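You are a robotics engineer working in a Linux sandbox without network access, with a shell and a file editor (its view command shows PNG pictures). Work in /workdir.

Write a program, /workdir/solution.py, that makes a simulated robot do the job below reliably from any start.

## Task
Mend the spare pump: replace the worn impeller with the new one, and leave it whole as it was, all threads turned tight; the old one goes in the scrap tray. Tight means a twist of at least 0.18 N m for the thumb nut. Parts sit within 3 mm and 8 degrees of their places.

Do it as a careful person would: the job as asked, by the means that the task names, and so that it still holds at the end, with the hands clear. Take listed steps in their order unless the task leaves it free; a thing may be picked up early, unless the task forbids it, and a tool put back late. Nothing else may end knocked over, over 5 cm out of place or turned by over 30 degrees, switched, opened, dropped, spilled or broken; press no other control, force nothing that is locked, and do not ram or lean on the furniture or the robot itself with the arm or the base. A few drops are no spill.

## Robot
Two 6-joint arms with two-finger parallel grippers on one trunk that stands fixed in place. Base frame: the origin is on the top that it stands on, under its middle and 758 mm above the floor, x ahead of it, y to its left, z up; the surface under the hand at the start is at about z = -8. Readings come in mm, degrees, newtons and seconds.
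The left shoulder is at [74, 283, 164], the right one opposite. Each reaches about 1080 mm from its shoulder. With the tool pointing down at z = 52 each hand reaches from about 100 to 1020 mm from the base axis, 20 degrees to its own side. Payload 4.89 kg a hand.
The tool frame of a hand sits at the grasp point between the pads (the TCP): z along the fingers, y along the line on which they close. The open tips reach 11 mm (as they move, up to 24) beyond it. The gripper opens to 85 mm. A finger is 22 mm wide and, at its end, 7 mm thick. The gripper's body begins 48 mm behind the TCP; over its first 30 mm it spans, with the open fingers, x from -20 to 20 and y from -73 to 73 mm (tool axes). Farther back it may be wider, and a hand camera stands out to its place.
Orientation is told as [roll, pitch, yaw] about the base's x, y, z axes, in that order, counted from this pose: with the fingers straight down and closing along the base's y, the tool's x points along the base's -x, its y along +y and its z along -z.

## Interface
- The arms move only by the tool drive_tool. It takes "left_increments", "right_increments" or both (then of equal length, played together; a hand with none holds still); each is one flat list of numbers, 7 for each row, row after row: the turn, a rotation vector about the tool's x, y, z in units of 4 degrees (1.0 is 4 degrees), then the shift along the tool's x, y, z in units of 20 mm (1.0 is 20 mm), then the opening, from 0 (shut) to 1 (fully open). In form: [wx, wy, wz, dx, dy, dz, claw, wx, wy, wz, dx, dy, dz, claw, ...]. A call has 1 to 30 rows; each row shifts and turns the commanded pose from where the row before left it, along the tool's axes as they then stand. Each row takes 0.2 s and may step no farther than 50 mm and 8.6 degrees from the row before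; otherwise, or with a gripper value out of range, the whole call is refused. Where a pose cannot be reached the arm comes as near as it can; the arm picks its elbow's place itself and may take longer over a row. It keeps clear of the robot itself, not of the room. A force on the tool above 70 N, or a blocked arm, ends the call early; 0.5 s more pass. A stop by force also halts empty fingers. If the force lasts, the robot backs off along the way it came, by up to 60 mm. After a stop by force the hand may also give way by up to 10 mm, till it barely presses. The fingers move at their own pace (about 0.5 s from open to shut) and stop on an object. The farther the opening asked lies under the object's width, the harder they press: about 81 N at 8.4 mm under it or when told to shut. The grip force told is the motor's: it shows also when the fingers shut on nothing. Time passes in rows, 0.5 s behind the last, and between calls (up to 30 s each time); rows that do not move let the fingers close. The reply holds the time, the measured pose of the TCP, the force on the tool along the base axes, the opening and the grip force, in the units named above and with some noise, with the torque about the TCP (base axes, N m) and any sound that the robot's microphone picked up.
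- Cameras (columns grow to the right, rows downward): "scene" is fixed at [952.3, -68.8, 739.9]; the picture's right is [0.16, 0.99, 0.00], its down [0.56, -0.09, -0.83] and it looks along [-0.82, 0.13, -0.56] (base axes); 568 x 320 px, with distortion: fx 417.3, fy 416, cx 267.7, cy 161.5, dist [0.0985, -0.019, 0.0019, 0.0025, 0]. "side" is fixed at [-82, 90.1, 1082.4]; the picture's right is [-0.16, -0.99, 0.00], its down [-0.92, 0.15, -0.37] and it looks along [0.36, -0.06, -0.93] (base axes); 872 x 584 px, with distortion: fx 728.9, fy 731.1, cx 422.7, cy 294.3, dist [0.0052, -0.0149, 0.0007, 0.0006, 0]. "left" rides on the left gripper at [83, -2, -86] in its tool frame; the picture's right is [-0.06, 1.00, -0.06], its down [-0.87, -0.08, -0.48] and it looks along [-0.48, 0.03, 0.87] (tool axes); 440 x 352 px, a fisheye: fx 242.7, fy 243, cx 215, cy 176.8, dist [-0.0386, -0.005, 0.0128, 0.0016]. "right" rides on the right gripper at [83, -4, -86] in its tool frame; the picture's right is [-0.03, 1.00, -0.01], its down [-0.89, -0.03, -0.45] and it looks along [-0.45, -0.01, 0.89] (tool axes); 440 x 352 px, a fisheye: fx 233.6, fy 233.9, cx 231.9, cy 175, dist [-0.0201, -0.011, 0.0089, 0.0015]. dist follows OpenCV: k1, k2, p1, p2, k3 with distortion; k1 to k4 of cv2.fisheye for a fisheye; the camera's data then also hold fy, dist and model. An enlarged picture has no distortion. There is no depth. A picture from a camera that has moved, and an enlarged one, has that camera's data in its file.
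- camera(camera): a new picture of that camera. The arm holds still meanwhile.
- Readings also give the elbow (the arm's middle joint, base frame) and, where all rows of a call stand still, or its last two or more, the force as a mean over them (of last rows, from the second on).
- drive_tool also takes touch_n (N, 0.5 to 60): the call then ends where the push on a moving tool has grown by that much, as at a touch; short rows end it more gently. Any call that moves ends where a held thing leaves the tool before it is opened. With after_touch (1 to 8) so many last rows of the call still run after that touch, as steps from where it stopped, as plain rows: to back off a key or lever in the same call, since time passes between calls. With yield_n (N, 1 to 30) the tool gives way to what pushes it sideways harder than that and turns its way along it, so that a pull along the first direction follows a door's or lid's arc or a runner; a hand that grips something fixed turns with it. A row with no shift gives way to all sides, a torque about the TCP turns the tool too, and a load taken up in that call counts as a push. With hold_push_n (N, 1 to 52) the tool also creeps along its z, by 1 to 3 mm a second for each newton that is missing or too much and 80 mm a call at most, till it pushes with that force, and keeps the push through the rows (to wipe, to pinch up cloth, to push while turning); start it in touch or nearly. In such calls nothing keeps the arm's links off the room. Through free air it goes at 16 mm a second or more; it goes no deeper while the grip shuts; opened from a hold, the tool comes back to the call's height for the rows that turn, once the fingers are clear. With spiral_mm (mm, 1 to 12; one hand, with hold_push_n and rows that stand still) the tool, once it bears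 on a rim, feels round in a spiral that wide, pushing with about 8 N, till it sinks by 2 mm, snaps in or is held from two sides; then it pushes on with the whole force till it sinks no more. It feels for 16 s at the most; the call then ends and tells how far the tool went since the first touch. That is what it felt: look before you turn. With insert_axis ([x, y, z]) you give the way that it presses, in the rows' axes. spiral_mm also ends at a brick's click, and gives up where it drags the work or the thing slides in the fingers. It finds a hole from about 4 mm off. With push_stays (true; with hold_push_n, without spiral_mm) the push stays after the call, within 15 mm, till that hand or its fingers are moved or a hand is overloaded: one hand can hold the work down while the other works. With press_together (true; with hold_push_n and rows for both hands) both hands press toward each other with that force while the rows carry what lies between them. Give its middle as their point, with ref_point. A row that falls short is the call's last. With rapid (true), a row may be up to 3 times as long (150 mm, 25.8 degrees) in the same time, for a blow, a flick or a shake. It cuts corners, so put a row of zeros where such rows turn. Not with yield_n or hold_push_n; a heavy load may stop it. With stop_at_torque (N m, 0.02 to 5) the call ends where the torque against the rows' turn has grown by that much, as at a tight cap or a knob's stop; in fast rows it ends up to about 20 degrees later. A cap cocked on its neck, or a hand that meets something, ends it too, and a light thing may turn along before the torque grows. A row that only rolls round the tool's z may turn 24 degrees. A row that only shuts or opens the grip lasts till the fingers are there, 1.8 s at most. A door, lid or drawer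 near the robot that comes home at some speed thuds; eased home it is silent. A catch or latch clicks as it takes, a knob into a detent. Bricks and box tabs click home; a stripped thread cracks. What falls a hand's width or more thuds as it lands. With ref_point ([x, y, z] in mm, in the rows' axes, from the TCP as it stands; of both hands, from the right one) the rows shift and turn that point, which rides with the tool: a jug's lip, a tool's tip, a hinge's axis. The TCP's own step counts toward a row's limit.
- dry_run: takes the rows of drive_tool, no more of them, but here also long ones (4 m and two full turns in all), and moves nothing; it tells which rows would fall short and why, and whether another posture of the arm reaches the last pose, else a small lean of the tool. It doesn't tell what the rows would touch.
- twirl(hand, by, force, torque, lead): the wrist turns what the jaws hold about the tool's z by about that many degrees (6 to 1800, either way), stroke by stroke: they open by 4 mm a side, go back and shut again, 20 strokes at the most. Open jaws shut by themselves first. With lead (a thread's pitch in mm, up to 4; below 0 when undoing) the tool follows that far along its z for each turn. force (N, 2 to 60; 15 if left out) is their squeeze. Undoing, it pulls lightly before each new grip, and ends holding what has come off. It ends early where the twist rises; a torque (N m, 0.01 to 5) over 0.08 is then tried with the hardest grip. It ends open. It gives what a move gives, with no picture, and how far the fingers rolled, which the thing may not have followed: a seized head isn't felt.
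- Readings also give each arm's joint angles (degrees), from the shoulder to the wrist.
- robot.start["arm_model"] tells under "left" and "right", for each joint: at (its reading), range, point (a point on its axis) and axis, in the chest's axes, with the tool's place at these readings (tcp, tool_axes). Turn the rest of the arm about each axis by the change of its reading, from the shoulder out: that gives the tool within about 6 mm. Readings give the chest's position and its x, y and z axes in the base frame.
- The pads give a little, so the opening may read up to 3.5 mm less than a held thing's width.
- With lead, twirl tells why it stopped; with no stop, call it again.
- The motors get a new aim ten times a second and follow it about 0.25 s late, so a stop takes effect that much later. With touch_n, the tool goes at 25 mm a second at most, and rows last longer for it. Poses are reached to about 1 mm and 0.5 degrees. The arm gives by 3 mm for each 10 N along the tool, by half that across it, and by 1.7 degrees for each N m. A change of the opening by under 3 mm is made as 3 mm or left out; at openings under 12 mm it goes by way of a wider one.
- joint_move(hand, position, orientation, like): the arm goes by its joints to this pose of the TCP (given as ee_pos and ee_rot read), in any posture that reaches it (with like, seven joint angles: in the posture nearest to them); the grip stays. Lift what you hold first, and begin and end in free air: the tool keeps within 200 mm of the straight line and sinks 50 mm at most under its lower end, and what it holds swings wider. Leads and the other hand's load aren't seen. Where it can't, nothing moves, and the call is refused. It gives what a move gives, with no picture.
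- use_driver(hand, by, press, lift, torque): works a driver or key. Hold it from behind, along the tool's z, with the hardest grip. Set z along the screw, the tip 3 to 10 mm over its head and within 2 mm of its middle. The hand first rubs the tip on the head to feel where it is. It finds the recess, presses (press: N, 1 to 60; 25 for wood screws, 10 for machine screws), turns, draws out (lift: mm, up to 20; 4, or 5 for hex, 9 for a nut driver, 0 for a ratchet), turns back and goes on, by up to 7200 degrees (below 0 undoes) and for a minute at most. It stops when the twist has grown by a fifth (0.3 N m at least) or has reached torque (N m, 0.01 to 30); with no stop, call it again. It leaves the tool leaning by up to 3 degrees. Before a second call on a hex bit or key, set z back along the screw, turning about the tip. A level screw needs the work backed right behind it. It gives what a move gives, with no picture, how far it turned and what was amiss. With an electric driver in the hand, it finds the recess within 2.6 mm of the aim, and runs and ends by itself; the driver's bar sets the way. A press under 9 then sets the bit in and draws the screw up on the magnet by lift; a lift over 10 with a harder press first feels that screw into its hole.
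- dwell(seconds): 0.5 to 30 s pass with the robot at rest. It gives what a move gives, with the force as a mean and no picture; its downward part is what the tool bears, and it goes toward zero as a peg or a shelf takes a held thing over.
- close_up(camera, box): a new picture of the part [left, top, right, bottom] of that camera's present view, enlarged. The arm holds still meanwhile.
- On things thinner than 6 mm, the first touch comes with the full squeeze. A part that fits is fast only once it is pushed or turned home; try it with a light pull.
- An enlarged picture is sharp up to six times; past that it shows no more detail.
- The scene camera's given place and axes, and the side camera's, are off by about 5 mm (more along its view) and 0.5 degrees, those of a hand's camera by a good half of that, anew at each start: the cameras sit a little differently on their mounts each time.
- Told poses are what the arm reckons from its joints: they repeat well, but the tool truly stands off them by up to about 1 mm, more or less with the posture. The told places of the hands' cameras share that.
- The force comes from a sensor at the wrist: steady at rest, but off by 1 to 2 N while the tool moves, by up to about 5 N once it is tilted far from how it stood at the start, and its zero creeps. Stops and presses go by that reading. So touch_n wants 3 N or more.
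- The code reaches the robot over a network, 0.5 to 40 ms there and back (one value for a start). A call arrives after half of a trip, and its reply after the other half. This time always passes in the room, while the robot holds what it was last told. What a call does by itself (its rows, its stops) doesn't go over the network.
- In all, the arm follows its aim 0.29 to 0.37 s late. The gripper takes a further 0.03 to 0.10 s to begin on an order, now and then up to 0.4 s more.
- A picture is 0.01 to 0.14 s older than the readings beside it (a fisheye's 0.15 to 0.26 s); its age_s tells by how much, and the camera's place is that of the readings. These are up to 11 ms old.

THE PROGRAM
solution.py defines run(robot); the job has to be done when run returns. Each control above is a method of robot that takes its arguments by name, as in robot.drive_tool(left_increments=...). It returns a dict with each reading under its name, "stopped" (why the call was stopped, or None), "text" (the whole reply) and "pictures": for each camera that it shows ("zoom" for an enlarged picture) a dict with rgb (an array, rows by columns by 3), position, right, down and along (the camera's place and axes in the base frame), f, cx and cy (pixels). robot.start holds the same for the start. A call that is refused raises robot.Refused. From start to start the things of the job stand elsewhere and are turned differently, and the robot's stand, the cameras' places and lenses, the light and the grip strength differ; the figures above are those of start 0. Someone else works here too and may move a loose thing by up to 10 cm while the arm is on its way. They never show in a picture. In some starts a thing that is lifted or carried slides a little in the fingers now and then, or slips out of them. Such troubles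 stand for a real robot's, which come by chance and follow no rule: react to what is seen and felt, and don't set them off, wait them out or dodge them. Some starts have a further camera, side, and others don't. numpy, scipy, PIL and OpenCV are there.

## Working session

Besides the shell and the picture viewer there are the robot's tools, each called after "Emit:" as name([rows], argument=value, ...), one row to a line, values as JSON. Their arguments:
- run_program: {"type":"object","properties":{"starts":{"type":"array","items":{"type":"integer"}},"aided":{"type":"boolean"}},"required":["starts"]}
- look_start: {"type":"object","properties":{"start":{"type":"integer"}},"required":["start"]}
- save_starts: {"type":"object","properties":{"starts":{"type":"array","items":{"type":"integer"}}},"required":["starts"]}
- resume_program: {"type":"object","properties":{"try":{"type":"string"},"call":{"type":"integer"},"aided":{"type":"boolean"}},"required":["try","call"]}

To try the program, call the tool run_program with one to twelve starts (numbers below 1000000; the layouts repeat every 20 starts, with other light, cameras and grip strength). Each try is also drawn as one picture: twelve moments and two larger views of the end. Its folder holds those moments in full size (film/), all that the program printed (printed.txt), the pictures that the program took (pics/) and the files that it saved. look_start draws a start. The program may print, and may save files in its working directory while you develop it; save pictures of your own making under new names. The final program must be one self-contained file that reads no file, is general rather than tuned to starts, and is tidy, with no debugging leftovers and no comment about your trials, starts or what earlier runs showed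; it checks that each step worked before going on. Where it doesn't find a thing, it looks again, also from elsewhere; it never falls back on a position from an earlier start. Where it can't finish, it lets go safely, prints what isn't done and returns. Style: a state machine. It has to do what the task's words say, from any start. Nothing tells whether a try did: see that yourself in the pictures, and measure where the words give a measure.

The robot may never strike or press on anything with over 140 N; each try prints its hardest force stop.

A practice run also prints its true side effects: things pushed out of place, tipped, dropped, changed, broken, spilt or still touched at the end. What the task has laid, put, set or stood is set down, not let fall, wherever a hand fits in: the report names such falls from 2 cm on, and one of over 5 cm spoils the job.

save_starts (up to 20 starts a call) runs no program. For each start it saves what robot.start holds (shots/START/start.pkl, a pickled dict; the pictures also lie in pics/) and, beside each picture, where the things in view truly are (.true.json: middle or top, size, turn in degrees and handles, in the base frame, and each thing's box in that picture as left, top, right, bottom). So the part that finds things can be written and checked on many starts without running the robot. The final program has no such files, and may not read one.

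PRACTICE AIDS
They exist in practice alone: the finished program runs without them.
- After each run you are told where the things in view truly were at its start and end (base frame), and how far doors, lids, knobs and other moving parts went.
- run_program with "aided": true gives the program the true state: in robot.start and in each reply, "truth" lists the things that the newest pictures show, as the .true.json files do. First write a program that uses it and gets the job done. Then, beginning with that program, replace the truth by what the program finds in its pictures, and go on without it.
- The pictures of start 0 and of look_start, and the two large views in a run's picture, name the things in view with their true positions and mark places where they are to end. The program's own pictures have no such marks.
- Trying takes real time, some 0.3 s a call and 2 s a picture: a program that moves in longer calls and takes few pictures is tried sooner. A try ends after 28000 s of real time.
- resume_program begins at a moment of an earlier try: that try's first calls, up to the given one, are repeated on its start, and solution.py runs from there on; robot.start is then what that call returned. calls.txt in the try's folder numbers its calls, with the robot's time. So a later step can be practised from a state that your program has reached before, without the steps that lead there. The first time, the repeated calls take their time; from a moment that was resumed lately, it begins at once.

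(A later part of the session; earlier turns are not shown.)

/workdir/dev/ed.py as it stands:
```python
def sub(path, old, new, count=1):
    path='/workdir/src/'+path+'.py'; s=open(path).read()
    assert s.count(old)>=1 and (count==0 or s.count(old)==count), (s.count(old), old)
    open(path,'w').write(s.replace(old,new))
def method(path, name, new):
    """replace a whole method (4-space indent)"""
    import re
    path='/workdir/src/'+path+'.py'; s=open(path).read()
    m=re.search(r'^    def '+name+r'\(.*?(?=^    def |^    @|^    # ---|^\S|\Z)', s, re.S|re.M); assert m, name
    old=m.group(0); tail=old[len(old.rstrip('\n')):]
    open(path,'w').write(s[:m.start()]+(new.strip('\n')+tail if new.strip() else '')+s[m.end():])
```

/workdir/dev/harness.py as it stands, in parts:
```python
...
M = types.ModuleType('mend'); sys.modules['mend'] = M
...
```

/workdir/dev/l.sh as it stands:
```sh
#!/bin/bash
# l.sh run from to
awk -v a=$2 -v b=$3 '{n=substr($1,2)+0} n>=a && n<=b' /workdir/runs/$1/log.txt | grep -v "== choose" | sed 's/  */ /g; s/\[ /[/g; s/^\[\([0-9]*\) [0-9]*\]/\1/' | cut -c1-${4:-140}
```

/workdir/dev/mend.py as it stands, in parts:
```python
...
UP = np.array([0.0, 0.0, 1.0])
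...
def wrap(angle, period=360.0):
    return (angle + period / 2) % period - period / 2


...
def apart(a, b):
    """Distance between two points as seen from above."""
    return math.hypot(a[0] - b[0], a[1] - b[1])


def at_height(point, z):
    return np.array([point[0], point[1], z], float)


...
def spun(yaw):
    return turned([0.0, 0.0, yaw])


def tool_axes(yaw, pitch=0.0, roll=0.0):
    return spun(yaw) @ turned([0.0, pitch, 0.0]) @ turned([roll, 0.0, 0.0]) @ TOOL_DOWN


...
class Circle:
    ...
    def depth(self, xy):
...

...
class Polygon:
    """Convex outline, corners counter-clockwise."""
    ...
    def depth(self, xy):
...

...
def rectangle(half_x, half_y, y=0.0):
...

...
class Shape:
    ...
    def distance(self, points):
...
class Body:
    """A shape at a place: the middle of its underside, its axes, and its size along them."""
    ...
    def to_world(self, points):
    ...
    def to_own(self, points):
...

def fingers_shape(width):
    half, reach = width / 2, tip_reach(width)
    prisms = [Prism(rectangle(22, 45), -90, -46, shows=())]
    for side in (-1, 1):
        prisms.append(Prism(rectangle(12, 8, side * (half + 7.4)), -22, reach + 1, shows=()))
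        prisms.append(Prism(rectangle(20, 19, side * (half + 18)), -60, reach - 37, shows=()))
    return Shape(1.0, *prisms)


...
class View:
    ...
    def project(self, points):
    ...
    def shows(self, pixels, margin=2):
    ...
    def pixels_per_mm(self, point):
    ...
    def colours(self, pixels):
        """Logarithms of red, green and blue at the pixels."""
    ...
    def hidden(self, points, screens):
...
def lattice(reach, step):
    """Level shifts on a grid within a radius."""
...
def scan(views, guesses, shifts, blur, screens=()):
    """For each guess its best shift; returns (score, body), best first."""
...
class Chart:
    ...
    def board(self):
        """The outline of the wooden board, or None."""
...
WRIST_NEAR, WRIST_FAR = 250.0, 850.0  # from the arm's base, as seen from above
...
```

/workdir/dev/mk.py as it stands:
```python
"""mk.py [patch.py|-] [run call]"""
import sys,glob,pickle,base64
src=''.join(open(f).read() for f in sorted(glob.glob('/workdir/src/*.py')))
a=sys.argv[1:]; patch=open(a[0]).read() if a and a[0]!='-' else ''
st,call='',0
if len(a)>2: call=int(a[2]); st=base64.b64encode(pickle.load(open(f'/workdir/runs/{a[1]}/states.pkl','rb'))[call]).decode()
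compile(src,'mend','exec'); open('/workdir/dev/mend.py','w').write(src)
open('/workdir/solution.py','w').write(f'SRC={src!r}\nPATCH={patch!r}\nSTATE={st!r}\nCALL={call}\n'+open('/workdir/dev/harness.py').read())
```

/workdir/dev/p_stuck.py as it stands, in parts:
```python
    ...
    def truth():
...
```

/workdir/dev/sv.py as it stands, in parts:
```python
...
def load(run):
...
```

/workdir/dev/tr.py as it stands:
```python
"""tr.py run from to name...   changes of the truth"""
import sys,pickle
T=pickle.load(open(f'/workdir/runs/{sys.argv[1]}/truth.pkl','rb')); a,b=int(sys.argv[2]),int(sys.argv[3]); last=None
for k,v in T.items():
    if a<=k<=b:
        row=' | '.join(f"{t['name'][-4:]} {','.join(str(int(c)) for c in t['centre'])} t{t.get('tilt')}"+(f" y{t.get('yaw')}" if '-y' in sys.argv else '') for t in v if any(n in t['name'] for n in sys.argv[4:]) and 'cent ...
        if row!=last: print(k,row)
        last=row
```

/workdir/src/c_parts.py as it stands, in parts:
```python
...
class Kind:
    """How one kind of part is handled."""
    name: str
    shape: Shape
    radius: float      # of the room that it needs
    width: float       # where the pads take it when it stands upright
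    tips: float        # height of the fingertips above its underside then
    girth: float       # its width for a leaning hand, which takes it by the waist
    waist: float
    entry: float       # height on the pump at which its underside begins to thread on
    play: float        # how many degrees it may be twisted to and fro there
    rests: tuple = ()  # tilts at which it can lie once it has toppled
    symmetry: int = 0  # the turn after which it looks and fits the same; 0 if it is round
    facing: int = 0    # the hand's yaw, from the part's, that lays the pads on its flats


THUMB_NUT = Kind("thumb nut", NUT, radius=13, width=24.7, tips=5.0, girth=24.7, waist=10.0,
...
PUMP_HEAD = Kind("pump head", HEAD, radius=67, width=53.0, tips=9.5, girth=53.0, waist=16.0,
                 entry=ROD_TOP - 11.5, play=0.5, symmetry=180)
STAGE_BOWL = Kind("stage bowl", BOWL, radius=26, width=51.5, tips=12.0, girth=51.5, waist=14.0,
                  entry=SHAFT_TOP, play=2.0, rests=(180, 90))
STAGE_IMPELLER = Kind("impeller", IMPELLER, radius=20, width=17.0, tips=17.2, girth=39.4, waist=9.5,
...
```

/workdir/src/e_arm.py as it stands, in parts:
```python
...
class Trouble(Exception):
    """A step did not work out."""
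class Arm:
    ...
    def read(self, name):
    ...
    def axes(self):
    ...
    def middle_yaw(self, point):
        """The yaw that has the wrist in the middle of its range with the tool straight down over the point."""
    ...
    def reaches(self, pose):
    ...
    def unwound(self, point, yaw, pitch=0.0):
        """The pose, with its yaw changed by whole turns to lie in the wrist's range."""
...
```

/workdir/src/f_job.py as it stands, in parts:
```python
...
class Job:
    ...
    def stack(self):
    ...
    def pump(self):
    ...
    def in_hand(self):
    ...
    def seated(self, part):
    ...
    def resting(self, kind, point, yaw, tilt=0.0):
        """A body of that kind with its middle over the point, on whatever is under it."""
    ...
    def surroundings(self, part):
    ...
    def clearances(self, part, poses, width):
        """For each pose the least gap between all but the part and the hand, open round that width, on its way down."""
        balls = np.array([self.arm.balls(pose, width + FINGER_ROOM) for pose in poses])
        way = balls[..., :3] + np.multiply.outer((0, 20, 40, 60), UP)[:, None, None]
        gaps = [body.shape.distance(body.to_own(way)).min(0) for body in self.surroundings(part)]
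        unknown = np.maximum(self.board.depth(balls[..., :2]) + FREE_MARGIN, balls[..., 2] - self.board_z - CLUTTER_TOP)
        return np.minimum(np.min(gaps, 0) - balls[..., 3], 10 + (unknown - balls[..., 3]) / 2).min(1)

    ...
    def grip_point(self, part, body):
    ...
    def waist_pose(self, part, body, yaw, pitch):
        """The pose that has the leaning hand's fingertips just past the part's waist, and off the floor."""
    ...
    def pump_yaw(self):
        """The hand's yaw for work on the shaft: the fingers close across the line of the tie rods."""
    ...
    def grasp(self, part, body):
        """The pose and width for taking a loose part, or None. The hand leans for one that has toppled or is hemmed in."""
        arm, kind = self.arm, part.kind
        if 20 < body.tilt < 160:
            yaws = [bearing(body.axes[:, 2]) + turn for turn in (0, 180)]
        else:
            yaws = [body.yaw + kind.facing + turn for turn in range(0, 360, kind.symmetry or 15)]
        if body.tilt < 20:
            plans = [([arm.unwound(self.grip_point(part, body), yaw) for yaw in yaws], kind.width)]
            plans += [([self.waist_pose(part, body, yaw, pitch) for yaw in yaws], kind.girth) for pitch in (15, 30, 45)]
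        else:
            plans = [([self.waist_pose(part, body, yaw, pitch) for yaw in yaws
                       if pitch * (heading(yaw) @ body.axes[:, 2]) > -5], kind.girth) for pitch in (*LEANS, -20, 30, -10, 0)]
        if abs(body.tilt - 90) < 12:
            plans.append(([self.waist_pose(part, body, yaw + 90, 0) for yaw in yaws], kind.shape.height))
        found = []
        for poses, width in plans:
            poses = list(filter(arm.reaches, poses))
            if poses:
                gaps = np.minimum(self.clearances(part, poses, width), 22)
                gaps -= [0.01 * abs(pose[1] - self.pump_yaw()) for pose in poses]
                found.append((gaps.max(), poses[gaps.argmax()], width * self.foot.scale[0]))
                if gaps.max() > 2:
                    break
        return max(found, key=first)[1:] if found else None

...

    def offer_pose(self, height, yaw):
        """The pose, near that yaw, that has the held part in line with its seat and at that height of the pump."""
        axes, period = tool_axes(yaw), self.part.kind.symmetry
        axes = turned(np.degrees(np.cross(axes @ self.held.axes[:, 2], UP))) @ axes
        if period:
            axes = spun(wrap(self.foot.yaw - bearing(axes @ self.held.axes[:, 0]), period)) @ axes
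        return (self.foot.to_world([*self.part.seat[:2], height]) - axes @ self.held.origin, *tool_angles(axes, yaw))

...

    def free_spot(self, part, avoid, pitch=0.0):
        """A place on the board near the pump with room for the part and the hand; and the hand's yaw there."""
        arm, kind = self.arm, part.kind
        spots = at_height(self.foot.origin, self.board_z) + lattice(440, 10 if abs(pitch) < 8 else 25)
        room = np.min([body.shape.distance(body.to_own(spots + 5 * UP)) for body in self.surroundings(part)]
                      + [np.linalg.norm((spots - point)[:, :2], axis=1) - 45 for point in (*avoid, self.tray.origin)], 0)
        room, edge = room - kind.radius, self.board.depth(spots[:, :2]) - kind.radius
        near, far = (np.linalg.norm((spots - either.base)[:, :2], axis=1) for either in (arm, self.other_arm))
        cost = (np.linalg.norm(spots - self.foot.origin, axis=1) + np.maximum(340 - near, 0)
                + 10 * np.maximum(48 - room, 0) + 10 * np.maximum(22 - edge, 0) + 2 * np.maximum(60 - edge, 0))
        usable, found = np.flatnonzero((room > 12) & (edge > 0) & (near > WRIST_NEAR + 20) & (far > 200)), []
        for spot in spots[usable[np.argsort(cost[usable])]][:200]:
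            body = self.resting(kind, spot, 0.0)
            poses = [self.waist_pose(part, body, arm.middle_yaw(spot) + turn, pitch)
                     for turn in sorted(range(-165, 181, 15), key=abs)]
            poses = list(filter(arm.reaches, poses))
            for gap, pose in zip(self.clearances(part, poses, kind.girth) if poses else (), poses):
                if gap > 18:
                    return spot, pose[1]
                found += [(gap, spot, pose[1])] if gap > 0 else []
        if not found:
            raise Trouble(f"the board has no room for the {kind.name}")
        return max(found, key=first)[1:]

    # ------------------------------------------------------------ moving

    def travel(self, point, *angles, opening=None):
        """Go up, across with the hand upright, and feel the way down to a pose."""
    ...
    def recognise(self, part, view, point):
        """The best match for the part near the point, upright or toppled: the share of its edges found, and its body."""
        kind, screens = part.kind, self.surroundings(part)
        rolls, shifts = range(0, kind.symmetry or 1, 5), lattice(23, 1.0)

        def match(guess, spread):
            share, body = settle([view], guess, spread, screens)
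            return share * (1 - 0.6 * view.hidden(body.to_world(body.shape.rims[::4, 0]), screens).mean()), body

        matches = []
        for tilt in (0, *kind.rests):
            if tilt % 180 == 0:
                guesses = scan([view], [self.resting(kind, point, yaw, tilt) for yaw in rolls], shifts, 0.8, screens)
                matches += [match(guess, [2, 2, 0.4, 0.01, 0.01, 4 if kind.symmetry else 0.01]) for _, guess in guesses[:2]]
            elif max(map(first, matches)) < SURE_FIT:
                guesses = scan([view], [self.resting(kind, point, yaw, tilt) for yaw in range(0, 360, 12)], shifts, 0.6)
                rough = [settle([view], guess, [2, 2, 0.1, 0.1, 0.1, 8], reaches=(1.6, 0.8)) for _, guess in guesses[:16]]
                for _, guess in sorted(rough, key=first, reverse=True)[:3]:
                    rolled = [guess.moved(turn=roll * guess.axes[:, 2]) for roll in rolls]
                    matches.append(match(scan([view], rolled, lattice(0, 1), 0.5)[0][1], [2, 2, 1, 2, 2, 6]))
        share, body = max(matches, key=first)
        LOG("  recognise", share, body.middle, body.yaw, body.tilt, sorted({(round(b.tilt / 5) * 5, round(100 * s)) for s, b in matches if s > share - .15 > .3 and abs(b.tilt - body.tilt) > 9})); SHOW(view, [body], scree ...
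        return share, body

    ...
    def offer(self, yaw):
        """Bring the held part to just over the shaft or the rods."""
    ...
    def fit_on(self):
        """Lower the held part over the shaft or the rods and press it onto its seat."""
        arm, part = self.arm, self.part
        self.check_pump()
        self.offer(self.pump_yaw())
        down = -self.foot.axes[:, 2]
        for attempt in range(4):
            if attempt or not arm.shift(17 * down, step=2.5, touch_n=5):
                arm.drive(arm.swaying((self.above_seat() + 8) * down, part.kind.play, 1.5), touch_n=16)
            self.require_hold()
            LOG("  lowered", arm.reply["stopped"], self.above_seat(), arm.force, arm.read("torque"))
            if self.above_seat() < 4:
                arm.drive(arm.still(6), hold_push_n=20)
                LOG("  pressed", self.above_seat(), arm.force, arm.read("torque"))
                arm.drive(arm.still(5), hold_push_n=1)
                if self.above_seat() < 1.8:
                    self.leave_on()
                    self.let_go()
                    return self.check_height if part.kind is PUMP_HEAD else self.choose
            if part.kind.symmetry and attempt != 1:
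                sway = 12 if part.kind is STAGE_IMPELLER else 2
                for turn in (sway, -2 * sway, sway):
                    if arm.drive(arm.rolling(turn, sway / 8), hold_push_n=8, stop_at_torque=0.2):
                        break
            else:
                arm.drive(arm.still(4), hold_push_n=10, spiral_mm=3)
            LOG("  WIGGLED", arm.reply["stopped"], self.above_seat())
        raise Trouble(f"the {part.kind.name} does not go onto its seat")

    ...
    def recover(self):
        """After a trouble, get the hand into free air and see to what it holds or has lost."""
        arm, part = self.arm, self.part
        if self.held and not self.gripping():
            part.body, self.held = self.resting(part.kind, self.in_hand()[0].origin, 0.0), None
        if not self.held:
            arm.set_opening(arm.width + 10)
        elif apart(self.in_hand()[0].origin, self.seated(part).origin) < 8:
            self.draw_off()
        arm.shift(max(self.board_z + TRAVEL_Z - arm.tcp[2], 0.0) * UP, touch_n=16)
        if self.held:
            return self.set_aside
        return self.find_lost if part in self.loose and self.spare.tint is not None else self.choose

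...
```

```bash
cd /workdir && cat > dev/w.sh <<'EOF'
#!/bin/bash
# w.sh runprefix : wring summaries
for r in /workdir/runs/$1*; do echo -n "$(basename $r): "; grep -h "wring\|bears \|turned\|TROUBLE.*turns" $r/log.txt | grep -v "sank" | awk '/wring/{printf "%s%s ", $4, ($5>0.9||$5<-0.9)?"("$5")":""} /turned/{printf "T%d/%s | ", $4,$5} /bears/{printf "b%d ", $4} /TROUBLE/{printf "SLIP "}'; echo; done
EOF
chmod +x dev/w.sh; dev/w.sh 026; grep -c "" runs/026*/log.txt >/dev/null; grep "STUCK\|WIGGLED\|SPIRAL\|STOPPED\|TROUBLE" runs/026*/log.txt | grep -v "no room" | sed 's/runs.026_start//; s/.log.txt//' | cut -c1-150; python3 dev/tr.py 026_start13 0 400 tray board -y | head -20
```

```text
026_start1: 0.00 -0.02 T90/0 | T89/0 | b-64 0.11 0.25 0.29 0.43 T88/2 | b-2 0.18(-1.30) 0.11 0.25 0.30 0.32 T33/2 | b0 0.62 T2/2 | 
026_start10: -0.01 -0.02 T90/0 | T89/0 | T90/0 | T90/0 | b-44 0.18 0.27 0.23 0.32 0.35 T75/2 | b0 0.26 0.27 0.45 0.51 T24/2 | b0 0.75 T2/2 | 
026_start11: 0.00 -0.01 
026_start12: 0.00 0.00 T90/0 | T90/0 | T89/0 | b-46 0.14 0.28 0.18 0.49 0.47 T76/2 | b-1 0.20 0.19 0.28 0.28 0.31 0.36(-1.00) T39/2 | b0 0.42(-2.50) T2/3 | 
026_start13: 0.00 -0.01 T89/0 | T89/0 | b-81 0.22 0.28 0.40 0.41 T104/2 | b0 0.27 0.20(-1.90) T13/0 | SLIP b-1 0.40 0.42 T11/2 | 
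026_start14: -0.01 -0.02 T90/0 | T90/0 | T90/0 | T90/0 | b-23 0.16 0.22 0.09 0.28 0.38 0.44 T61/2 | b-1 0.27 0.34 0.30 T18/2 | 
026_start15: -0.01 -0.01 T90/0 | T89/0 | T90/0 | T89/0 | b-48 0.24 0.35 0.39 T65/2 | b-1 0.27 0.28 0.35 0.46 T24/2 | b0 0.49 T2/2 | 
026_start3: 0.00 -0.01 T90/0 | T89/0 | T90/0 | b-22 0.13 0.15 0.17 0.27 0.38 0.45 T60/2 | b-3 0.08 0.15 0.14 0.19 0.16 0.20 0.21 0.28 0.29 0.36 0.15 0.02(-1.20) 0.21(-1.70) T91/0 | SLIP b0 0.81(-2.70) T3/3 | b-1 0.41 0.48 T10/2 | 
026_start4: -0.01 -0.01 T89/0 | b-78 0.17 0.25 0.31 0.27 0.39 0.41 T113/2 | b-1 0.13 0.22 0.17 0.19 0.26 0.27(1.20) 0.33 0.36 T53/2 | b0 0.55 T2/2 | 
026_start7: 0.00 -0.02 T89/0 | T90/0 | T90/0 | T89/0 | b-66 0.15 0.38 0.30 0.30 0.25 0.55 0.47 T107/2 | b0 0.30 0.34 0.40 0.42 T24/2 | b0 0.52 T2/2 | 
026_start8: -0.06 -0.04 T90/0 | T89/0 | b-45 0.23 0.28 0.40 0.44 T69/2 | b-1 0.21 0.24 0.22 0.41 0.43 T32/2 | b0 0.40 T3/2 | 
026_start9: 0.00 -0.01 T89/0 | T90/0 | b-43 0.23 0.28 0.43 0.26 0.50 0.43 T78/2 | b-11 0.27 0.36 0.38 T28/2 | b0 0.79(-1.20) T2/2 | 
10:[169 454]   WIGGLED None 18.96
12:[210 551]   WIGGLED None -0.02
13:[322 784] TROUBLE the pump turns along with a thumb nut
3:[415 998] TROUBLE the pump turns along with a thumb nut
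9:[184 519] TROUBLE the fingers met something on their way to the stage bowl
9:[265 695]   WIGGLED row 8: torque 8.20
1 
2 oard 223,-30,-5 t0 y-79.0
4 tray 229,-333,11 t0 y101.0 | oard 223,-30,-5 t0 y-79.0
6 oard 223,-30,-5 t0 y-79.0 | tray 229,-333,11 t0 y101.0
7 oard 223,-30,-5 t0 y-79.0 | tray 229,-333,11 t0 y101.0 | oard 445,-1,-165 t0 y-79.0
9 oard 223,-30,-5 t0 y-79.0 | tray 229,-333,11 t0 y101.0
10 oard 223,-30,-5 t0 y-79.0 | tray 229,-333,11 t0 y101.0 | oard 445,-1,-165 t0 y-79.0
13 oard 223,-30,-5 t0 y-79.0 | tray 229,-333,11 t0 y101.0
22 oard 223,-30,-5 t0 y-79.0
23 oard 223,-30,-5 t0 y-79.0 | oard 445,-1,-165 t0 y-79.0 | tray 229,-333,11 t0 y101.0
25 oard 223,-30,-5 t0 y-79.0 | tray 229,-333,11 t0 y101.0
28 oard 223,-30,-5 t0 y-79.0 | tray 229,-333,11 t0 y101.0 | oard 445,-1,-165 t0 y-79.0
39 oard 223,-30,-5 t0 y-79.0 | tray 229,-334,11 t0 y101.0 | oard 445,-1,-165 t0 y-79.0
48 oard 223,-30,-5 t0 y-79.0 | oard 445,-1,-165 t0 y-79.0 | tray 229,-334,11 t0 y101.0
49 oard 223,-30,-5 t0 y-79.0 | tray 229,-334,11 t0 y101.0 | oard 445,-1,-165 t0 y-79.0
50 oard 223,-30,-5 t0 y-79.0 | tray 229,-334,11 t0 y101.0
52 tray 229,-334,11 t0 y101.0 | oard 223,-30,-5 t0 y-79.0
54 tray 229,-334,11 t0 y101.0 | oard 223,-30,-5 t0 y-79.0 | oard 445,-1,-165 t0 y-79.0
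70 tray 229,-334,11 t0 y101.0 | oard 223,-30,-5 t0 y-79.0
72 tray 229,-334,11 t0 y101.0 | oard 223,-30,-5 t0 y-79.0 | oard 445,-1,-165 t0 y-79.0
```

```bash
cd /workdir && grep -h "  ! " runs/026*/log.txt | cut -d' ' -f3- | sed 's/[0-9.-]\+/N/g' | sort | uniq -c | sort -rn | head -5 | cut -c1-200; dev/l.sh 026_start10 163 173; dev/l.sh 026_start12 205 213;  dev/l.sh 026_start9 178 190; dev/l.sh 026_start9 260 269
```

```text
164 in hand 0.69 [-0.21 -0.03 0.16] 0.31 0.15 slid 0.76 [-0.61 0.1 1.03] 0.67 w -0.11
166 lowered row 7: touch 54.76 [0. -0.9 0.6] [0.11, 0.03, 0.01]
169 WIGGLED None 18.96
170 lowered row 20: touch 0.46 [0.1 -0.3 1.1] [-0.01, 0.03, -0.02]
171 pressed 0.46 [-2.92 3.97 17.63] [0.11, 0.01, 0.0]
173 == fetch stage bowl
205 in hand 0.73 [-0.66 0.83 0.06] 0.04 0.65 slid 0.73 [-1.25 0.71 1.27] 0.70 w 0.01
207 lowered row 7: touch 29.09 [0.1 -0.1 -1.3] [0.0, -0.02, 0.02]
210 WIGGLED None -0.02
211 lowered row 7: touch -0.02 [-0.4 0. 0.7] [0.01, -0.03, -0.02]
212 pressed -0.12 [-3.47 3.86 17.55] [0.26, 0.21, -0.01]
178 == fetch stage bowl
181 recognise 0.81 [309.32 -158.35 23.34] -0.00 0.00 []
184 TROUBLE the fingers met something on their way to the stage bowl
184 == recover stage bowl
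187 == find_lost stage bowl
189 pump 1 0.82 [0.18 -0.02 -0.07] -0.35
189 on pump 0.24 [-0.36 0.47 -0.03] 0.00
189 askew 0.37 [-1.88 0.09 -0.67] 9.20
262 in hand 0.93 [-0.46 -0.35 -0.32] 0.23 -0.00 slid 0.91 [-0.5 -0.32 -0.75] 0.47 w 0.53
264 lowered row 5: touch 21.80 [0.7 0. -1.4] [-0.01, 0.1, 0.01]
265 WIGGLED row 8: torque 8.20
266 lowered row 12: touch 0.10 [0.7 0. 0.3] [-0.01, 0.09, 0.01]
267 pressed 0.10 [-3.08 3.17 15.84] [0.21, -0.06, 0.05]
269 == check_height pump head
```

```bash
cd /workdir && dev/l.sh 026_start9 189 204; python3 dev/tr.py 026_start9 176 200 bowl | cut -c1-150 | head; sed -n 178,185p runs/026_start9/calls.txt; python3 - <<'EOF'
import pickle
T=pickle.load(open('/workdir/runs/026_start9/truth.pkl','rb'))
for k in (181,189): print(k,[ (t['name'],t['centre']) for t in T.get(k,[]) if 'centre' in t and ('bowl' in t['name'] or 'head' in t['name'] or 'nut' in t['name'])])
EOF
```

```text
189 pump 1 0.82 [0.18 -0.02 -0.07] -0.35
189 on pump 0.24 [-0.36 0.47 -0.03] 0.00
189 askew 0.37 [-1.88 0.09 -0.67] 9.20
191 search [309.32 -158.35 23.34] [[553, -372], [341, -167], [550, -245], [521, -111], [413, -181], [439, -163], [287, -268], [344, -111]]
192 recognise 0.91 [339.2 -166.45 23.03] -0.00 0.00 []
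195 recognise 0.91 [338.83 -166.41 23.34] -0.00 0.00 []
195 == fetch stage bowl
198 recognise 0.91 [338.65 -166.61 23.36] -0.00 0.00 []
201 grip [1.25 -0.49 1.79] [0.28 0.1 2.5 ] -0.41 93.00
201 == fit_on stage bowl
203 pump 1 0.82 [0.16 0.22 -0.21] -0.39
176 bowl 309,-158,23 t0 | bowl 349,212,23 t0
184 bowl 339,-166,23 t0 | bowl 349,212,23 t0
178 497.6 s drive_tool
179 500.8 s drive_tool
180 506.6 s drive_tool
181 506.6 s close_up
182 510.5 s drive_tool
183 516.2 s drive_tool
184 519.1 s drive_tool
185 520.1 s drive_tool
181 [('stage bowl', [309.0, -158.0, 23.0]), ('stage bowl', [349.0, 212.0, 23.0]), ('pump head', [330.0, 332.0, 29.0]), ('thumb nut', [280.0, 102.0, 14.0]), ('thumb nut', [359.0, 122.0, 14.0])]
189 [('stage bowl', [339.0, -166.0, 23.0]), ('stage bowl', [349.0, 212.0, 23.0]), ('pump head', [330.0, 332.0, 29.0]), ('thumb nut', [280.0, 102.0, 14.0]), ('thumb nut', [359.0, 122.0, 14.0])]
```

```bash
cd /workdir && cat > /tmp/e2.py <<'EOF'
import sys; sys.path.insert(0,'/workdir/dev')
from ed import *
sub('f_job','''            plans = [([arm.unwound(self.grip_point(part, body), yaw) for yaw in yaws], kind.width)]
''','''            poses = [arm.unwound(self.grip_point(part, body), yaw) for yaw in yaws]
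            plans = [(poses[:1] if kind.same_way else poses, kind.width), (poses, kind.width)]
''')
sub('f_job','gaps -= [0.01 * abs(pose[1] - self.pump_yaw()) for pose in poses]','gaps -= [0.02 * abs(pose[1] - arm.yaw) for pose in poses]')
sub('f_job','''                gaps = np.minimum(self.clearances(part, poses, width), 22)
                gaps -= [0.02 * abs(pose[1] - arm.yaw) for pose in poses]
                found.append((gaps.max(), poses[gaps.argmax()], width * self.foot.scale[0]))
                if gaps.max() > 2:
''','''                gaps = np.minimum(self.clearances(part, poses, width), 22)
                best = np.argmax(gaps + [2 * (abs(pose[1] - arm.yaw) < 10) - 0.01 * abs(pose[1] - arm.yaw) for pose in poses])
                found.append((gaps[best], poses[best], width * self.foot.scale[0]))
                if gaps[best] > 2:
''')
sub('c_parts','''    facing: int = 0    # the hand's yaw, from the part's, that lays the pads on its flats
''','''    facing: int = 0    # the hand's yaw, from the part's, that lays the pads on its flats
    same_way: bool = False  # whether it goes back turned as it was
''')
sub('c_parts','play=0.5, symmetry=180)','play=0.5, symmetry=180, same_way=True)')
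sub('c_parts','play=2.0, rests=(180, 90))','play=2.0, rests=(180, 90), same_way=True)')
sub('f_job','''        rolls, shifts = range(0, kind.symmetry or 1, 5), lattice(23, 1.0)
''','''        rolls, shifts = np.arange(0, kind.symmetry or 1, 5) - kind.symmetry / 2, lattice(23, 1.0)
''')
sub('f_job','''                guesses = scan([view], [self.resting(kind, point, yaw, tilt) for yaw in rolls], shifts, 0.8, screens)
''','''                guesses = [self.resting(kind, point, part.body.yaw + roll, tilt) for roll in rolls]
                guesses = scan([view], guesses, shifts, 0.8, screens)
''')
sub('f_job','''            part.body, self.held = self.resting(part.kind, self.in_hand()[0].origin, 0.0), None
''','''            last = self.in_hand()[0]
            part.body, self.held = self.resting(part.kind, last.origin, last.yaw), None
''')
sub('f_job','''    def offer_pose(self, height, yaw):''','''    def fitting_yaw(self):
        """The hand's yaw for work on the shaft that has the held part the way round that it was."""
        yaw = self.pump_yaw()
        other_way = self.arm.unwound(self.foot.top, yaw + 180)
        backwards = tool_axes(yaw) @ self.held.axes[:, 0] @ self.foot.axes[:, 0] < 0
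        return other_way[1] if backwards and self.part.kind.same_way and self.arm.reaches(other_way) else yaw

    def offer_pose(self, height, yaw):''')
sub('f_job','self.offer(self.pump_yaw())','self.offer(self.fitting_yaw())')
method('f_job','free_spot','''
    def free_spot(self, part, avoid, pitch=0.0):
        """A place on the board near the pump with room for the part and the hand; and the hand's yaw there."""
        arm, kind, others = self.arm, part.kind, self.surroundings(part)
        spots = at_height(self.foot.origin, self.board_z) + lattice(440, 10 if abs(pitch) < 8 else 25)
        room = np.min([distance(others, spots + 5 * UP), *(np.linalg.norm((spots - point)[:, :2], axis=1) - 45 for point in avoid)], 0)
        room, edge = room - kind.girth / 2, self.board.depth(spots[:, :2]) - kind.girth / 2
        near, far = (np.linalg.norm((spots - either.base)[:, :2], axis=1) for either in (arm, self.other_arm))
        cost = (np.linalg.norm(spots - self.foot.origin, axis=1) + np.maximum(340 - near, 0) + 10 * np.maximum(22 - edge, 0)
                + 2 * np.maximum(60 - edge, 0) + 10 * np.maximum(48 + (kind.radius - kind.girth / 2) / 2 - room, 0))
        usable, found = np.flatnonzero((room > 12) & (edge > 0) & (near > WRIST_NEAR + 10) & (far > 200)), []
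        for spot in spots[usable[np.argsort(cost[usable])]][:200]:
            body = self.resting(kind, spot, 0.0)
            poses = [self.waist_pose(part, body, arm.middle_yaw(spot) + turn, pitch)
                     for turn in sorted(range(-165, 181, 15), key=abs)]
            poses = list(filter(arm.reaches, poses))
            if poses:
                outlines = spot + np.array([kind.shape.rims[::12, 0] @ spun(pose[1]).T for pose in poses])
                gaps = np.minimum(self.clearances(part, poses, kind.girth), distance(others, outlines).min(1) - 8)
                best = np.minimum(gaps, 18).argmax()
                found.append((gaps[best], spot, poses[best][1]))
                if gaps[best] >= 18:
                    break
        if not found or max(found, key=first)[0] < 0:
            raise Trouble(f"the board has no room for the {kind.name}")
        return max(found, key=first)[1:]
''')
sub('f_job','''        gaps = [body.shape.distance(body.to_own(way)).min(0) for body in self.surroundings(part)]
''','''        gaps = distance(self.surroundings(part), way).min(0)
''')
sub('f_job','np.minimum(np.min(gaps, 0) - balls','np.minimum(gaps - balls')
sub('b_geometry','''def fingers_shape(width):''','''def distance(bodies, points):
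    """How far each point is from the nearest of the bodies."""
    return np.min([body.shape.distance(body.to_own(points)) for body in bodies], 0)


def fingers_shape(width):''')
EOF
python3 /tmp/e2.py && python3 dev/mk.py - && cat dev/base.py | head -30; ls shots | tr '\n' ' '; python3 - <<'EOF'
import json,glob
for f in sorted(glob.glob('/workdir/shots/11/pics/*.true.json'))[:4]:
    d=json.load(open(f)); print(f, str(d)[:100])
    if 'scene' in f:
        for t in (d['things'] if isinstance(d,dict) else d): print({k:v for k,v in t.items() if k in('name','centre','middle','size','yaw')})
EOF
```

```text
import math, pickle, time
import numpy as np, cv2
from scipy.spatial.transform import Rotation as Rot
DOWN = np.diag([-1.0, 1.0, -1.0])
T0=time.time()
def rot_of(rpy): return Rot.from_euler('xyz', rpy, degrees=True).as_matrix() @ DOWN
def wrap(a,per=360): return (a+per/2)%per-per/2
def reach(w): return 24-57.15*(1-math.sqrt(1-(w/114.3-0.1)**2))
def tr(r,name): return [(t['name'],t['centre'],t['yaw'],t['tilt'],t['foot_top_z']) for t in r.get('truth',[]) if name in t['name'] and 'centre' in t]
def project(pic,P):
    q=(np.asarray(P,float)-pic['position'])@np.array([pic['right'],pic['down'],pic['along']]).T
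    xy=q[...,:2]/q[...,2:]
    if pic.get('model')=='fisheye':
        r=np.linalg.norm(xy,axis=-1,keepdims=True)+1e-12; t=np.arctan(r); k=pic['dist']
        xy=xy*t*(1+k[0]*t**2+k[1]*t**4+k[2]*t**6+k[3]*t**8)/r
    return xy*[pic['f'],pic.get('fy',pic['f'])]+[pic['cx'],pic['cy']]
class Arm:
    def __init__(s, robot, side):
        s.r=robot; s.side=side; s.last=robot.start; s.sign=1 if side=='left' else -1
        s.sync(); s.w=s.get('width') if s.get('grasp_force')<3 else s.get('width')-3
        s.lens=None
    def get(s,k): return s.last[s.side+'_'+k]
    def meas(s):
        j=s.get('joint angles'); g=s.sign*(j[6]-j[0]); rpy=np.array(s.get('ee_rot'),float); rpy[2]=g+wrap(rpy[2]-g)
        return np.array(s.get('ee_pos'),float),rpy
    def sync(s): s.p,s.rpy=s.meas()
    def mid_yaw(s,p):
        dx,dy=p[0]-60,s.sign*p[1]-420
        return s.sign*math.degrees(math.atan2(dy,dx)+math.asin(min(1,133.3/math.hypot(dx,dy))))
    def rows(s,p=None,yaw=None,w=None,step=40,turn=8,tilt=(0,0),n=1):
0 1 10 11 12 13 14 15 16 17 18 19 2 3 4 5 6 7 8 9 /workdir/shots/11/pics/000_left.true.json {'time_s': 0.0, 'things': [{'name': 'spare pump foot', 'centre': [275.0, -21.0, 69.0], 'size': [138.
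/workdir/shots/11/pics/000_right.true.json {'time_s': 0.0, 'things': [{'name': 'spare pump foot', 'centre': [275.0, -21.0, 69.0], 'size': [138.
/workdir/shots/11/pics/000_scene.true.json {'time_s': 0.0, 'things': [{'name': 'spare pump foot', 'centre': [275.0, -21.0, 69.0], 'size': [138.
{'name': 'spare pump foot', 'centre': [275.0, -21.0, 69.0], 'size': [138.0, 97.0, 126.0], 'yaw': -65.0}
{'name': 'impeller', 'centre': [315.0, 230.0, 18.0], 'size': [40.0, 40.0, 25.0], 'yaw': 157.0}
{'name': 'stage bowl', 'centre': [275.0, -21.0, 63.0], 'size': [52.0, 52.0, 32.0], 'yaw': -65.0}
{'name': 'stage bowl', 'centre': [275.0, -21.0, 89.0], 'size': [52.0, 52.0, 32.0], 'yaw': -65.0}
{'name': 'pump head', 'centre': [275.0, -21.0, 121.0], 'size': [124.0, 53.0, 43.0], 'yaw': -65.0}
{'name': 'thumb nut', 'centre': [255.0, 22.0, 129.0], 'size': [25.0, 25.0, 16.0], 'yaw': 178.0}
{'name': 'thumb nut', 'centre': [295.0, -64.0, 130.0], 'size': [25.0, 25.0, 16.0], 'yaw': -111.0}
{'name': 'scrap', 'size': [89.0, 89.0], 'yaw': 81.0}
{'name': 'starch bottle', 'centre': [494.0, 50.0, 111.0], 'size': [72.0, 50.0, 226.0], 'yaw': -50.0}
{'name': 'putty carton', 'centre': [538.0, 186.0, 92.0], 'size': [57.0, 47.0, 188.0], 'yaw': 7.0}
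{'name': 'spare pump leaflet', 'centre': [489.0, -270.0, 123.0], 'size': [396.0, 181.0, 250.0], 'yaw': -101.0}
{'name': 'pump parts board', 'centre': [260.0, 55.0, 2.0], 'size': [691.0, 224.0, 8.0], 'yaw': -97.0}
/workdir/shots/11/pics/000_side.true.json {'time_s': 0.0, 'things': [{'name': 'spare pump foot', 'centre': [275.0, -21.0, 69.0], 'size': [138.
```

```bash
cd /workdir && cat > dev/place.py <<'EOF'
import sys,json,pickle,types,numpy as np,time
sys.path.insert(0,'/workdir/dev'); import mend as M
M.LOG=M.SHOW=lambda *a:None
rng=np.random.default_rng(int(sys.argv[1])); N=int(sys.argv[2]); bad=0; tmax=0; G=[]
for s in range(20):
    T={t['name']:t for t in json.load(open(f'/workdir/shots/{s}/pics/000_scene.true.json'))['things']}
    st=pickle.load(open(f'/workdir/shots/{s}/start.pkl','rb'))
    for k in range(N):
        job=M.Job(types.SimpleNamespace(start=st)); b=T['pump parts board']; z=b['centre'][2]+4; job.board_z=z
        sh=0.94 if k else 1
        job.board=M.Polygon(M.rectangle(b['size'][0]/2*sh,b['size'][1]/2*sh).corners@M.spun(b['yaw'])[:2,:2].T+b['centre'][:2])
        f=T['spare pump foot']; j=lambda r: np.r_[rng.uniform(-r,r,2),0]*(k>0)
        job.foot=M.Body(M.FOOT,M.at_height(f['centre'],z)+j(25),M.spun(f['yaw']+j(50)[0]),np.ones(3)*f['size'][0]/138)
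        t=T['scrap tray']; job.tray=M.Body(M.TRAY,M.at_height(t['centre'],z),M.spun(t['yaw']),np.ones(3))
        while True:
            p=M.at_height(T['impeller']['centre'],z)+j(70)
            if not k or (M.distance([job.foot],p[None])[0]>40 and job.board.depth(p[:2])>20): break
        job.spare.body=job.resting(M.STAGE_IMPELLER,p,rng.uniform(0,60)); out=[]
        try:
            for part in job.parts[:0:-1]:
                job.fitted-=1; job.loose.append(part); t0=time.time()
                spot,yaw=job.free_spot(part,[]); tmax=max(tmax,time.time()-t0); part.body=job.resting(part.kind,spot,yaw)
                g=job.grasp(part,part.body)
                out.append(int(job.clearances(part,[g[0]],g[1])[0]) if g and not g[0][2] and (abs(M.wrap(g[0][1]-yaw))<1 or not part.kind.same_way) else -99)
            g=job.grasp(job.spare,job.spare.body); out.append(int(job.clearances(job.spare,[g[0]],g[1])[0]) if g else -99)
            G.append(out)
            if min(out)<8 or g[0][2]: print(s,k,out,g and g[0][2],round(M.apart(p,job.arm.base)))
        except M.Trouble as e: print(s,k,e,out)
print('tmax',tmax,'min',np.min(G,0),'median',np.median(G,0))
EOF
time python3 dev/place.py 0 6
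```

```text
Traceback (most recent call last):
  File "/workdir/dev/place.py", line 9, in <module>
    job=M.Job(types.SimpleNamespace(start=st)); b=T['pump parts board']; z=b['centre'][2]+4; job.board_z=z
                                                  ~^^^^^^^^^^^^^^^^^^^^
KeyError: 'pump parts board'

real	0m0.491s
user	0m0.300s
sys	0m0.069s
```

```bash
cd /workdir && sed -i "s|T={t\['name'\]:t for t in json.load(open(f'/workdir/shots/{s}/pics/000_scene.true.json'))\['things'\]}|import glob; T={t['name']:t for f in glob.glob(f'/workdir/shots/{s}/pics/*.true.json') for t in json.load(open(f))['things']}|" dev/place.py && sed -i "s|^    for k in range(N):|    if 'pump parts board' not in T: print('noboard',s); continue\n    T.setdefault('scrap tray',dict(T['scrap'],centre=T['scrap'].get('top')))\n    for k in range(N):|" dev/place.py && time python3 dev/place.py 0 6
```

```text
noboard 0
noboard 1
noboard 2
noboard 3
noboard 4
5 1 [24, 25, 57, 34, 22, 28, -6] 0.0 529
5 5 [27, 28, 47, 58, 33, 33, -5] 30 581
noboard 8
9 2 [25, 26, 43, 25, 22, 22, 21] 15 236
9 4 [27, 28, 52, 24, 22, 27, 18] 15 232
noboard 10
noboard 13
noboard 18
noboard 19
tmax 0.18077325820922852 min [20 20 18 18 20 18 -6] median [26.  25.  43.5 25.  32.  25.  32. ]
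real	0m8.333s
user	0m7.989s
sys	0m0.061s
```

```bash
cd /workdir && python3 - <<'EOF'
import re
s=open('dev/place.py').read()
s=s.replace("    if 'pump parts board' not in T: print('noboard',s); continue\n","""    for r in glob.glob(f'/workdir/runs/0[12]*_start{s}/truth.pkl'):
        for L in pickle.load(open(r,'rb')).values():
            for t in L:
                if t['name']=='pump parts board': T.setdefault(t['name'],dict(t,size=[690,224]))
    if 'pump parts board' not in T: print('noboard',s); continue
""").replace("M.distance([job.foot],p[None])[0]>40","M.distance([job.foot,job.tray],p[None])[0]>40")
open('dev/place.py','w').write(s)
EOF
time python3 dev/place.py 1 12
```

```text
1 8 [29, 26, 42, 21, 22, 18, 18] 15 242
3 9 [28, 37, 49, 24, 30, 22, 16] 15 229
4 6 [26, 22, 48, 27, 30, 30, 15] 15 234
4 7 [29, 23, 50, 22, 31, 22, 19] 15 250
8 1 [21, 20, 42, 41, 33, 24, 11] 30 203
9 4 [26, 26, 41, 22, 36, 25, 9] 15 205
9 9 [28, 25, 47, 23, 47, 28, 19] 15 231
17 1 [27, 28, 49, 30, 22, 29, 17] 15 217
17 8 [26, 32, 49, 27, 44, 28, 31] 30 198
17 11 [23, 23, 44, 25, 43, 28, 20] 30 188
noboard 18
noboard 19
tmax 0.14053630828857422 min [19 19 18 18 18 18  9] median [26.  24.5 47.  26.  31.5 24.  30. ]
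real	0m29.268s
user	0m28.776s
sys	0m0.186s
```

```bash
cd /workdir && for r in runs/026*; do awk '/== discard/{f=1} /== choose/{f=0} f&&/recognise/' $r/log.txt | cut -c1-100; done; echo; for k in calib tint height; do grep -h "  $k \|] $k " runs/026*/log.txt | awk -v k=$k '{printf "%s%s ", $4, (k=="tint")?"/"$5:""} END{print ""}'; done; grep -h "  pump " runs/026*/log.txt | awk '{print $5}' | sort -n | head -8 | tr '\n' ' '; echo; grep -h "  recognise " runs/026*/log.txt | awk '{print $4}' | sort -n | head -24 | tr '\n' ' '; echo;  grep -h "  in hand " runs/026*/log.txt | awk '{print $5}' | sort -n | head -12 | tr '\n' ' '; echo; for r in runs/026*; do grep "  slack" $r/log.txt | tail -2 | awk '{printf "%s ", $4}'; echo -n "| "; done
```

```text
[166 447]   recognise 0.84 [ 208.14 -237.6    23.64] 23.70 0.00 []
[153 416]   recognise 0.84 [ 149.99 -281.77   19.47] 17.54 0.00 []
[152 415]   recognise 0.81 [ 284.16 -286.08   23.4 ] 28.10 0.00 []
[126 343]   recognise 0.82 [ 228.93 -335.83   16.6 ] 22.10 0.00 []
[154 434]   recognise 0.87 [ 292.87 -305.96   23.67] 28.10 0.00 []
[131 374]   recognise 0.88 [ 197.17 -342.77   19.28] 19.48 0.00 []
[152 428]   recognise 0.81 [ 189.43 -233.39   17.51] 21.84 0.00 []
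[161 462]   recognise 0.84 [ 275.66 -162.38   23.34] 32.25 0.00 []
[152 414]   recognise 0.83 [ 203.52 -313.76   21.09] 20.80 0.00 []
[160 454]   recognise 0.77 [ 330.24 -298.04   18.14] 30.49 0.00 []
[160 453]   recognise 0.86 [ 288.95 -260.72   23.62] 28.77 0.00 []

0.86 0.85 0.83 0.85 0.87 0.86 0.89 0.84 0.88 0.87 0.86 0.87 
0.58/0.60 -0.05/0.60 0.46/0.38 0.02/0.38 0.24/0.33 -0.15/0.33 -0.06/0.37 0.40/0.17 -0.10/0.17 -0.08/0.54 0.35/0.36 -0.13/0.36 0.49/0.49 -0.03/0.49 0.57/0.62 0.03/0.62 0.29/0.27 -0.17/0.27 0.26/0.24 -0.19/0.24 
0.13 0.03 -0.01 -0.00 0.37 -0.17 -0.01 0.04 -0.07 -0.15 -0.13 
0.68 0.70 0.70 0.72 0.72 0.72 0.74 0.74 
0.09 0.12 0.26 0.72 0.73 0.74 0.75 0.75 0.76 0.76 0.76 0.76 0.77 0.77 0.77 0.77 0.77 0.77 0.78 0.78 0.78 0.78 0.79 0.79 
0.46 0.57 0.58 0.59 0.60 0.62 0.62 0.63 0.63 0.64 0.64 0.64 
0.36 0.20 | 0.18 0.28 | | 0.59 0.38 | 0.23 0.34 | 0.07 0.13 | 0.52 0.48 | 0.23 0.40 | 0.45 0.45 | 0.45 0.21 | 0.25 0.23 | 0.28 0.32 | 
```

```bash
cd /workdir && cat dev/sv.py | head -30; for r in 14 10 8 13; do grep -B3 "tint\|== choose" runs/026_start$r/log.txt | grep -m3 "tint\|== choose impeller" | cut -c1-40; done
```

```text
"""sv.py run cols size call[:k]...   shows saved views"""
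import sys,pickle
sys.path.insert(0,'/workdir/dev')
import mend
from mend import *
from sheet import sheet
np.set_printoptions(precision=2,suppress=True,linewidth=200)
def draw(view,bodies,screens=(),size=400,marks=True):
    k=size/view.rgb.shape[1]
    im=cv2.resize(view.rgb[...,::-1].copy(),None,fx=k,fy=k,interpolation=cv2.INTER_CUBIC if k>1 else cv2.INTER_AREA)
    for b in bodies if marks else ():
        p,px,n=view.visible_edges(b,[*bodies,*screens])
        if not len(p): continue
        sp=max(2.5,.45*view.pixels_per_mm(b.middle)); o,c=view.nearest_edges(px,n,sp)
        for q,oo,cc in zip(px,o,c): cv2.circle(im,(int(((q[0]+.5)*k-.5)*16),int(((q[1]+.5)*k-.5)*16)),14,(0,255,0) if cc>.3 and abs(oo)<.7*sp else (0,0,255),-1,cv2.LINE_AA,4)
    return im
def load(run):
    out=[]
    for n,st,d,b,s in pickle.load(open(f'/workdir/runs/{run}/views.pkl','rb')):
        v=View.__new__(View); v.__dict__.update(d); v._grains={}
        if isinstance(v.rgb,bytes): v.rgb=cv2.imdecode(np.frombuffer(v.rgb,np.uint8),1)
        v.shade=cv2.GaussianBlur(np.log(v.rgb.astype(np.float32)+25),(0,0),0.9)
        out.append((n,st,v,b,s))
    return out
def state(run,call): return pickle.loads(pickle.load(open(f'/workdir/runs/{run}/states.pkl','rb'))[call])[0]
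if __name__=='__main__':
    ims=[]; cols,size=int(sys.argv[1]),int(sys.argv[2])
    for a in sys.argv[3:]:
        if 'start' in a: V=load(a); continue
        for n,st,v,b,s in V:
[24 66] == choose impeller
[109 311]   tint 0.40 0.17
[121 344] == choose impeller
[24 66] == choose impeller
[108 295]   tint 0.46 0.38
[120 329] == choose impeller
[24 64] == choose impeller
[115 335]   tint 0.29 0.27
[127 367] == choose impeller
[24 64] == choose impeller
[109 305]   tint -0.06 0.37
[126 343] == choose impeller
```

```bash
cd /workdir && cat > dev/tint.py <<'EOF'
import sys,glob,re
sys.path.insert(0,'/workdir/dev')
from sv import *
import json
def cases(run):
    S=pickle.load(open(f'/workdir/runs/{run}/states.pkl','rb')); L=open(f'/workdir/runs/{run}/log.txt').read()
    V=load(run); n,st,v,b,s=[x for x in V if x[1]=='inspect_spare'][-1]; yield 'spare',v,b[0],[b[0]]
    for m in re.finditer(r'\[(\d+) \d+\]   tint (\S+)',L):
        c=int(m[1]); n,st,v,b,s=[x for x in V if x[0]==c][0]; job=pickle.loads(S[max(k for k in S if k<c)])[0]
        yield m[2],v,job.seated(job.stack[-1]),job.pump.whole
def samples(view,body,screens):
    own = lattice(18, 1.5)
    points = body.to_world(own[np.linalg.norm(own, axis=1) > 11] + 10 * UP)
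    pixels = view.project(points); pixels = pixels[view.shows(pixels) & ~view.hidden(points, screens)]
    return view.colours(pixels)
if __name__=='__main__':
    ims=[]
    for run in sys.argv[1:]:
        row=[]
        for tag,v,b,s in cases(run):
            c=v.project(b.middle).astype(int); r=int(26*v.pixels_per_mm(b.middle)); im=cv2.resize(cv2.getRectSubPix(v.rgb[...,::-1].copy(),(2*r,2*r),tuple(map(float,c))),(150,150)); ims.append(im)
            R,G,B=samples(v,b,s); row.append(f'{tag}: rgb {np.median(np.exp([R,G,B])-8,1).astype(int)} r-g {np.median(R-G):.2f} g-b {np.median(G-B):.2f}')
        while len(ims)%3: ims.append(0*im)
        print(run[4:],' | '.join(row))
    while len(ims)%6: ims.append(0*im)
    cv2.imwrite('/workdir/pics/v.png',np.vstack([np.hstack(ims[i:i+6]) for i in range(0,len(ims),6)]))
EOF
python3 dev/tint.py 026_start{1,3,4,7,8,9,10,12,13,14}
```

```text
start1 spare: rgb [170 137  57] r-g 0.20 g-b 0.79 | 0.58: rgb [135 108  45] r-g 0.20 g-b 0.78 | -0.05: rgb [89 65 50] r-g 0.28 g-b 0.23
start3 spare: rgb [144 113  59] r-g 0.22 g-b 0.58 | 0.35: rgb [149 119  63] r-g 0.21 g-b 0.57 | -0.13: rgb [92 68 57] r-g 0.28 g-b 0.15
start4 spare: rgb [202 179  93] r-g 0.12 g-b 0.60 | 0.49: rgb [190 166  86] r-g 0.12 g-b 0.61 | -0.03: rgb [127 102  84] r-g 0.21 g-b 0.18
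start7 spare: rgb [200 193  93] r-g 0.04 g-b 0.66 | 0.57: rgb [141 131  63] r-g 0.08 g-b 0.65 | 0.03: rgb [86 75 63] r-g 0.14 g-b 0.16
start8 spare: rgb [153 115  62] r-g 0.26 g-b 0.53 | 0.29: rgb [181 138  75] r-g 0.26 g-b 0.56 | -0.17: rgb [101  70  58] r-g 0.33 g-b 0.16
start9 spare: rgb [135 109  68] r-g 0.19 g-b 0.43 | 0.26: rgb [137 112  69] r-g 0.19 g-b 0.45 | -0.19: rgb [94 71 67] r-g 0.24 g-b 0.06
start10 spare: rgb [151 137  78] r-g 0.10 g-b 0.46 | 0.46: rgb [108  96  50] r-g 0.11 g-b 0.57 | 0.02: rgb [75 63 52] r-g 0.16 g-b 0.16
start12 spare: rgb [137 112  64] r-g 0.18 g-b 0.51 | 0.24: rgb [103  83  51] r-g 0.18 g-b 0.43 | -0.15: rgb [60 48 46] r-g 0.19 g-b 0.03
start13 spare: rgb [91 75 40] r-g 0.17 g-b 0.53 | -0.06: rgb [59 47 40] r-g 0.19 g-b 0.13
start14 spare: rgb [106  94  66] r-g 0.10 g-b 0.28 | 0.40: rgb [159 141  81] r-g 0.11 g-b 0.52 | -0.10: rgb [86 69 63] r-g 0.19 g-b 0.09
```

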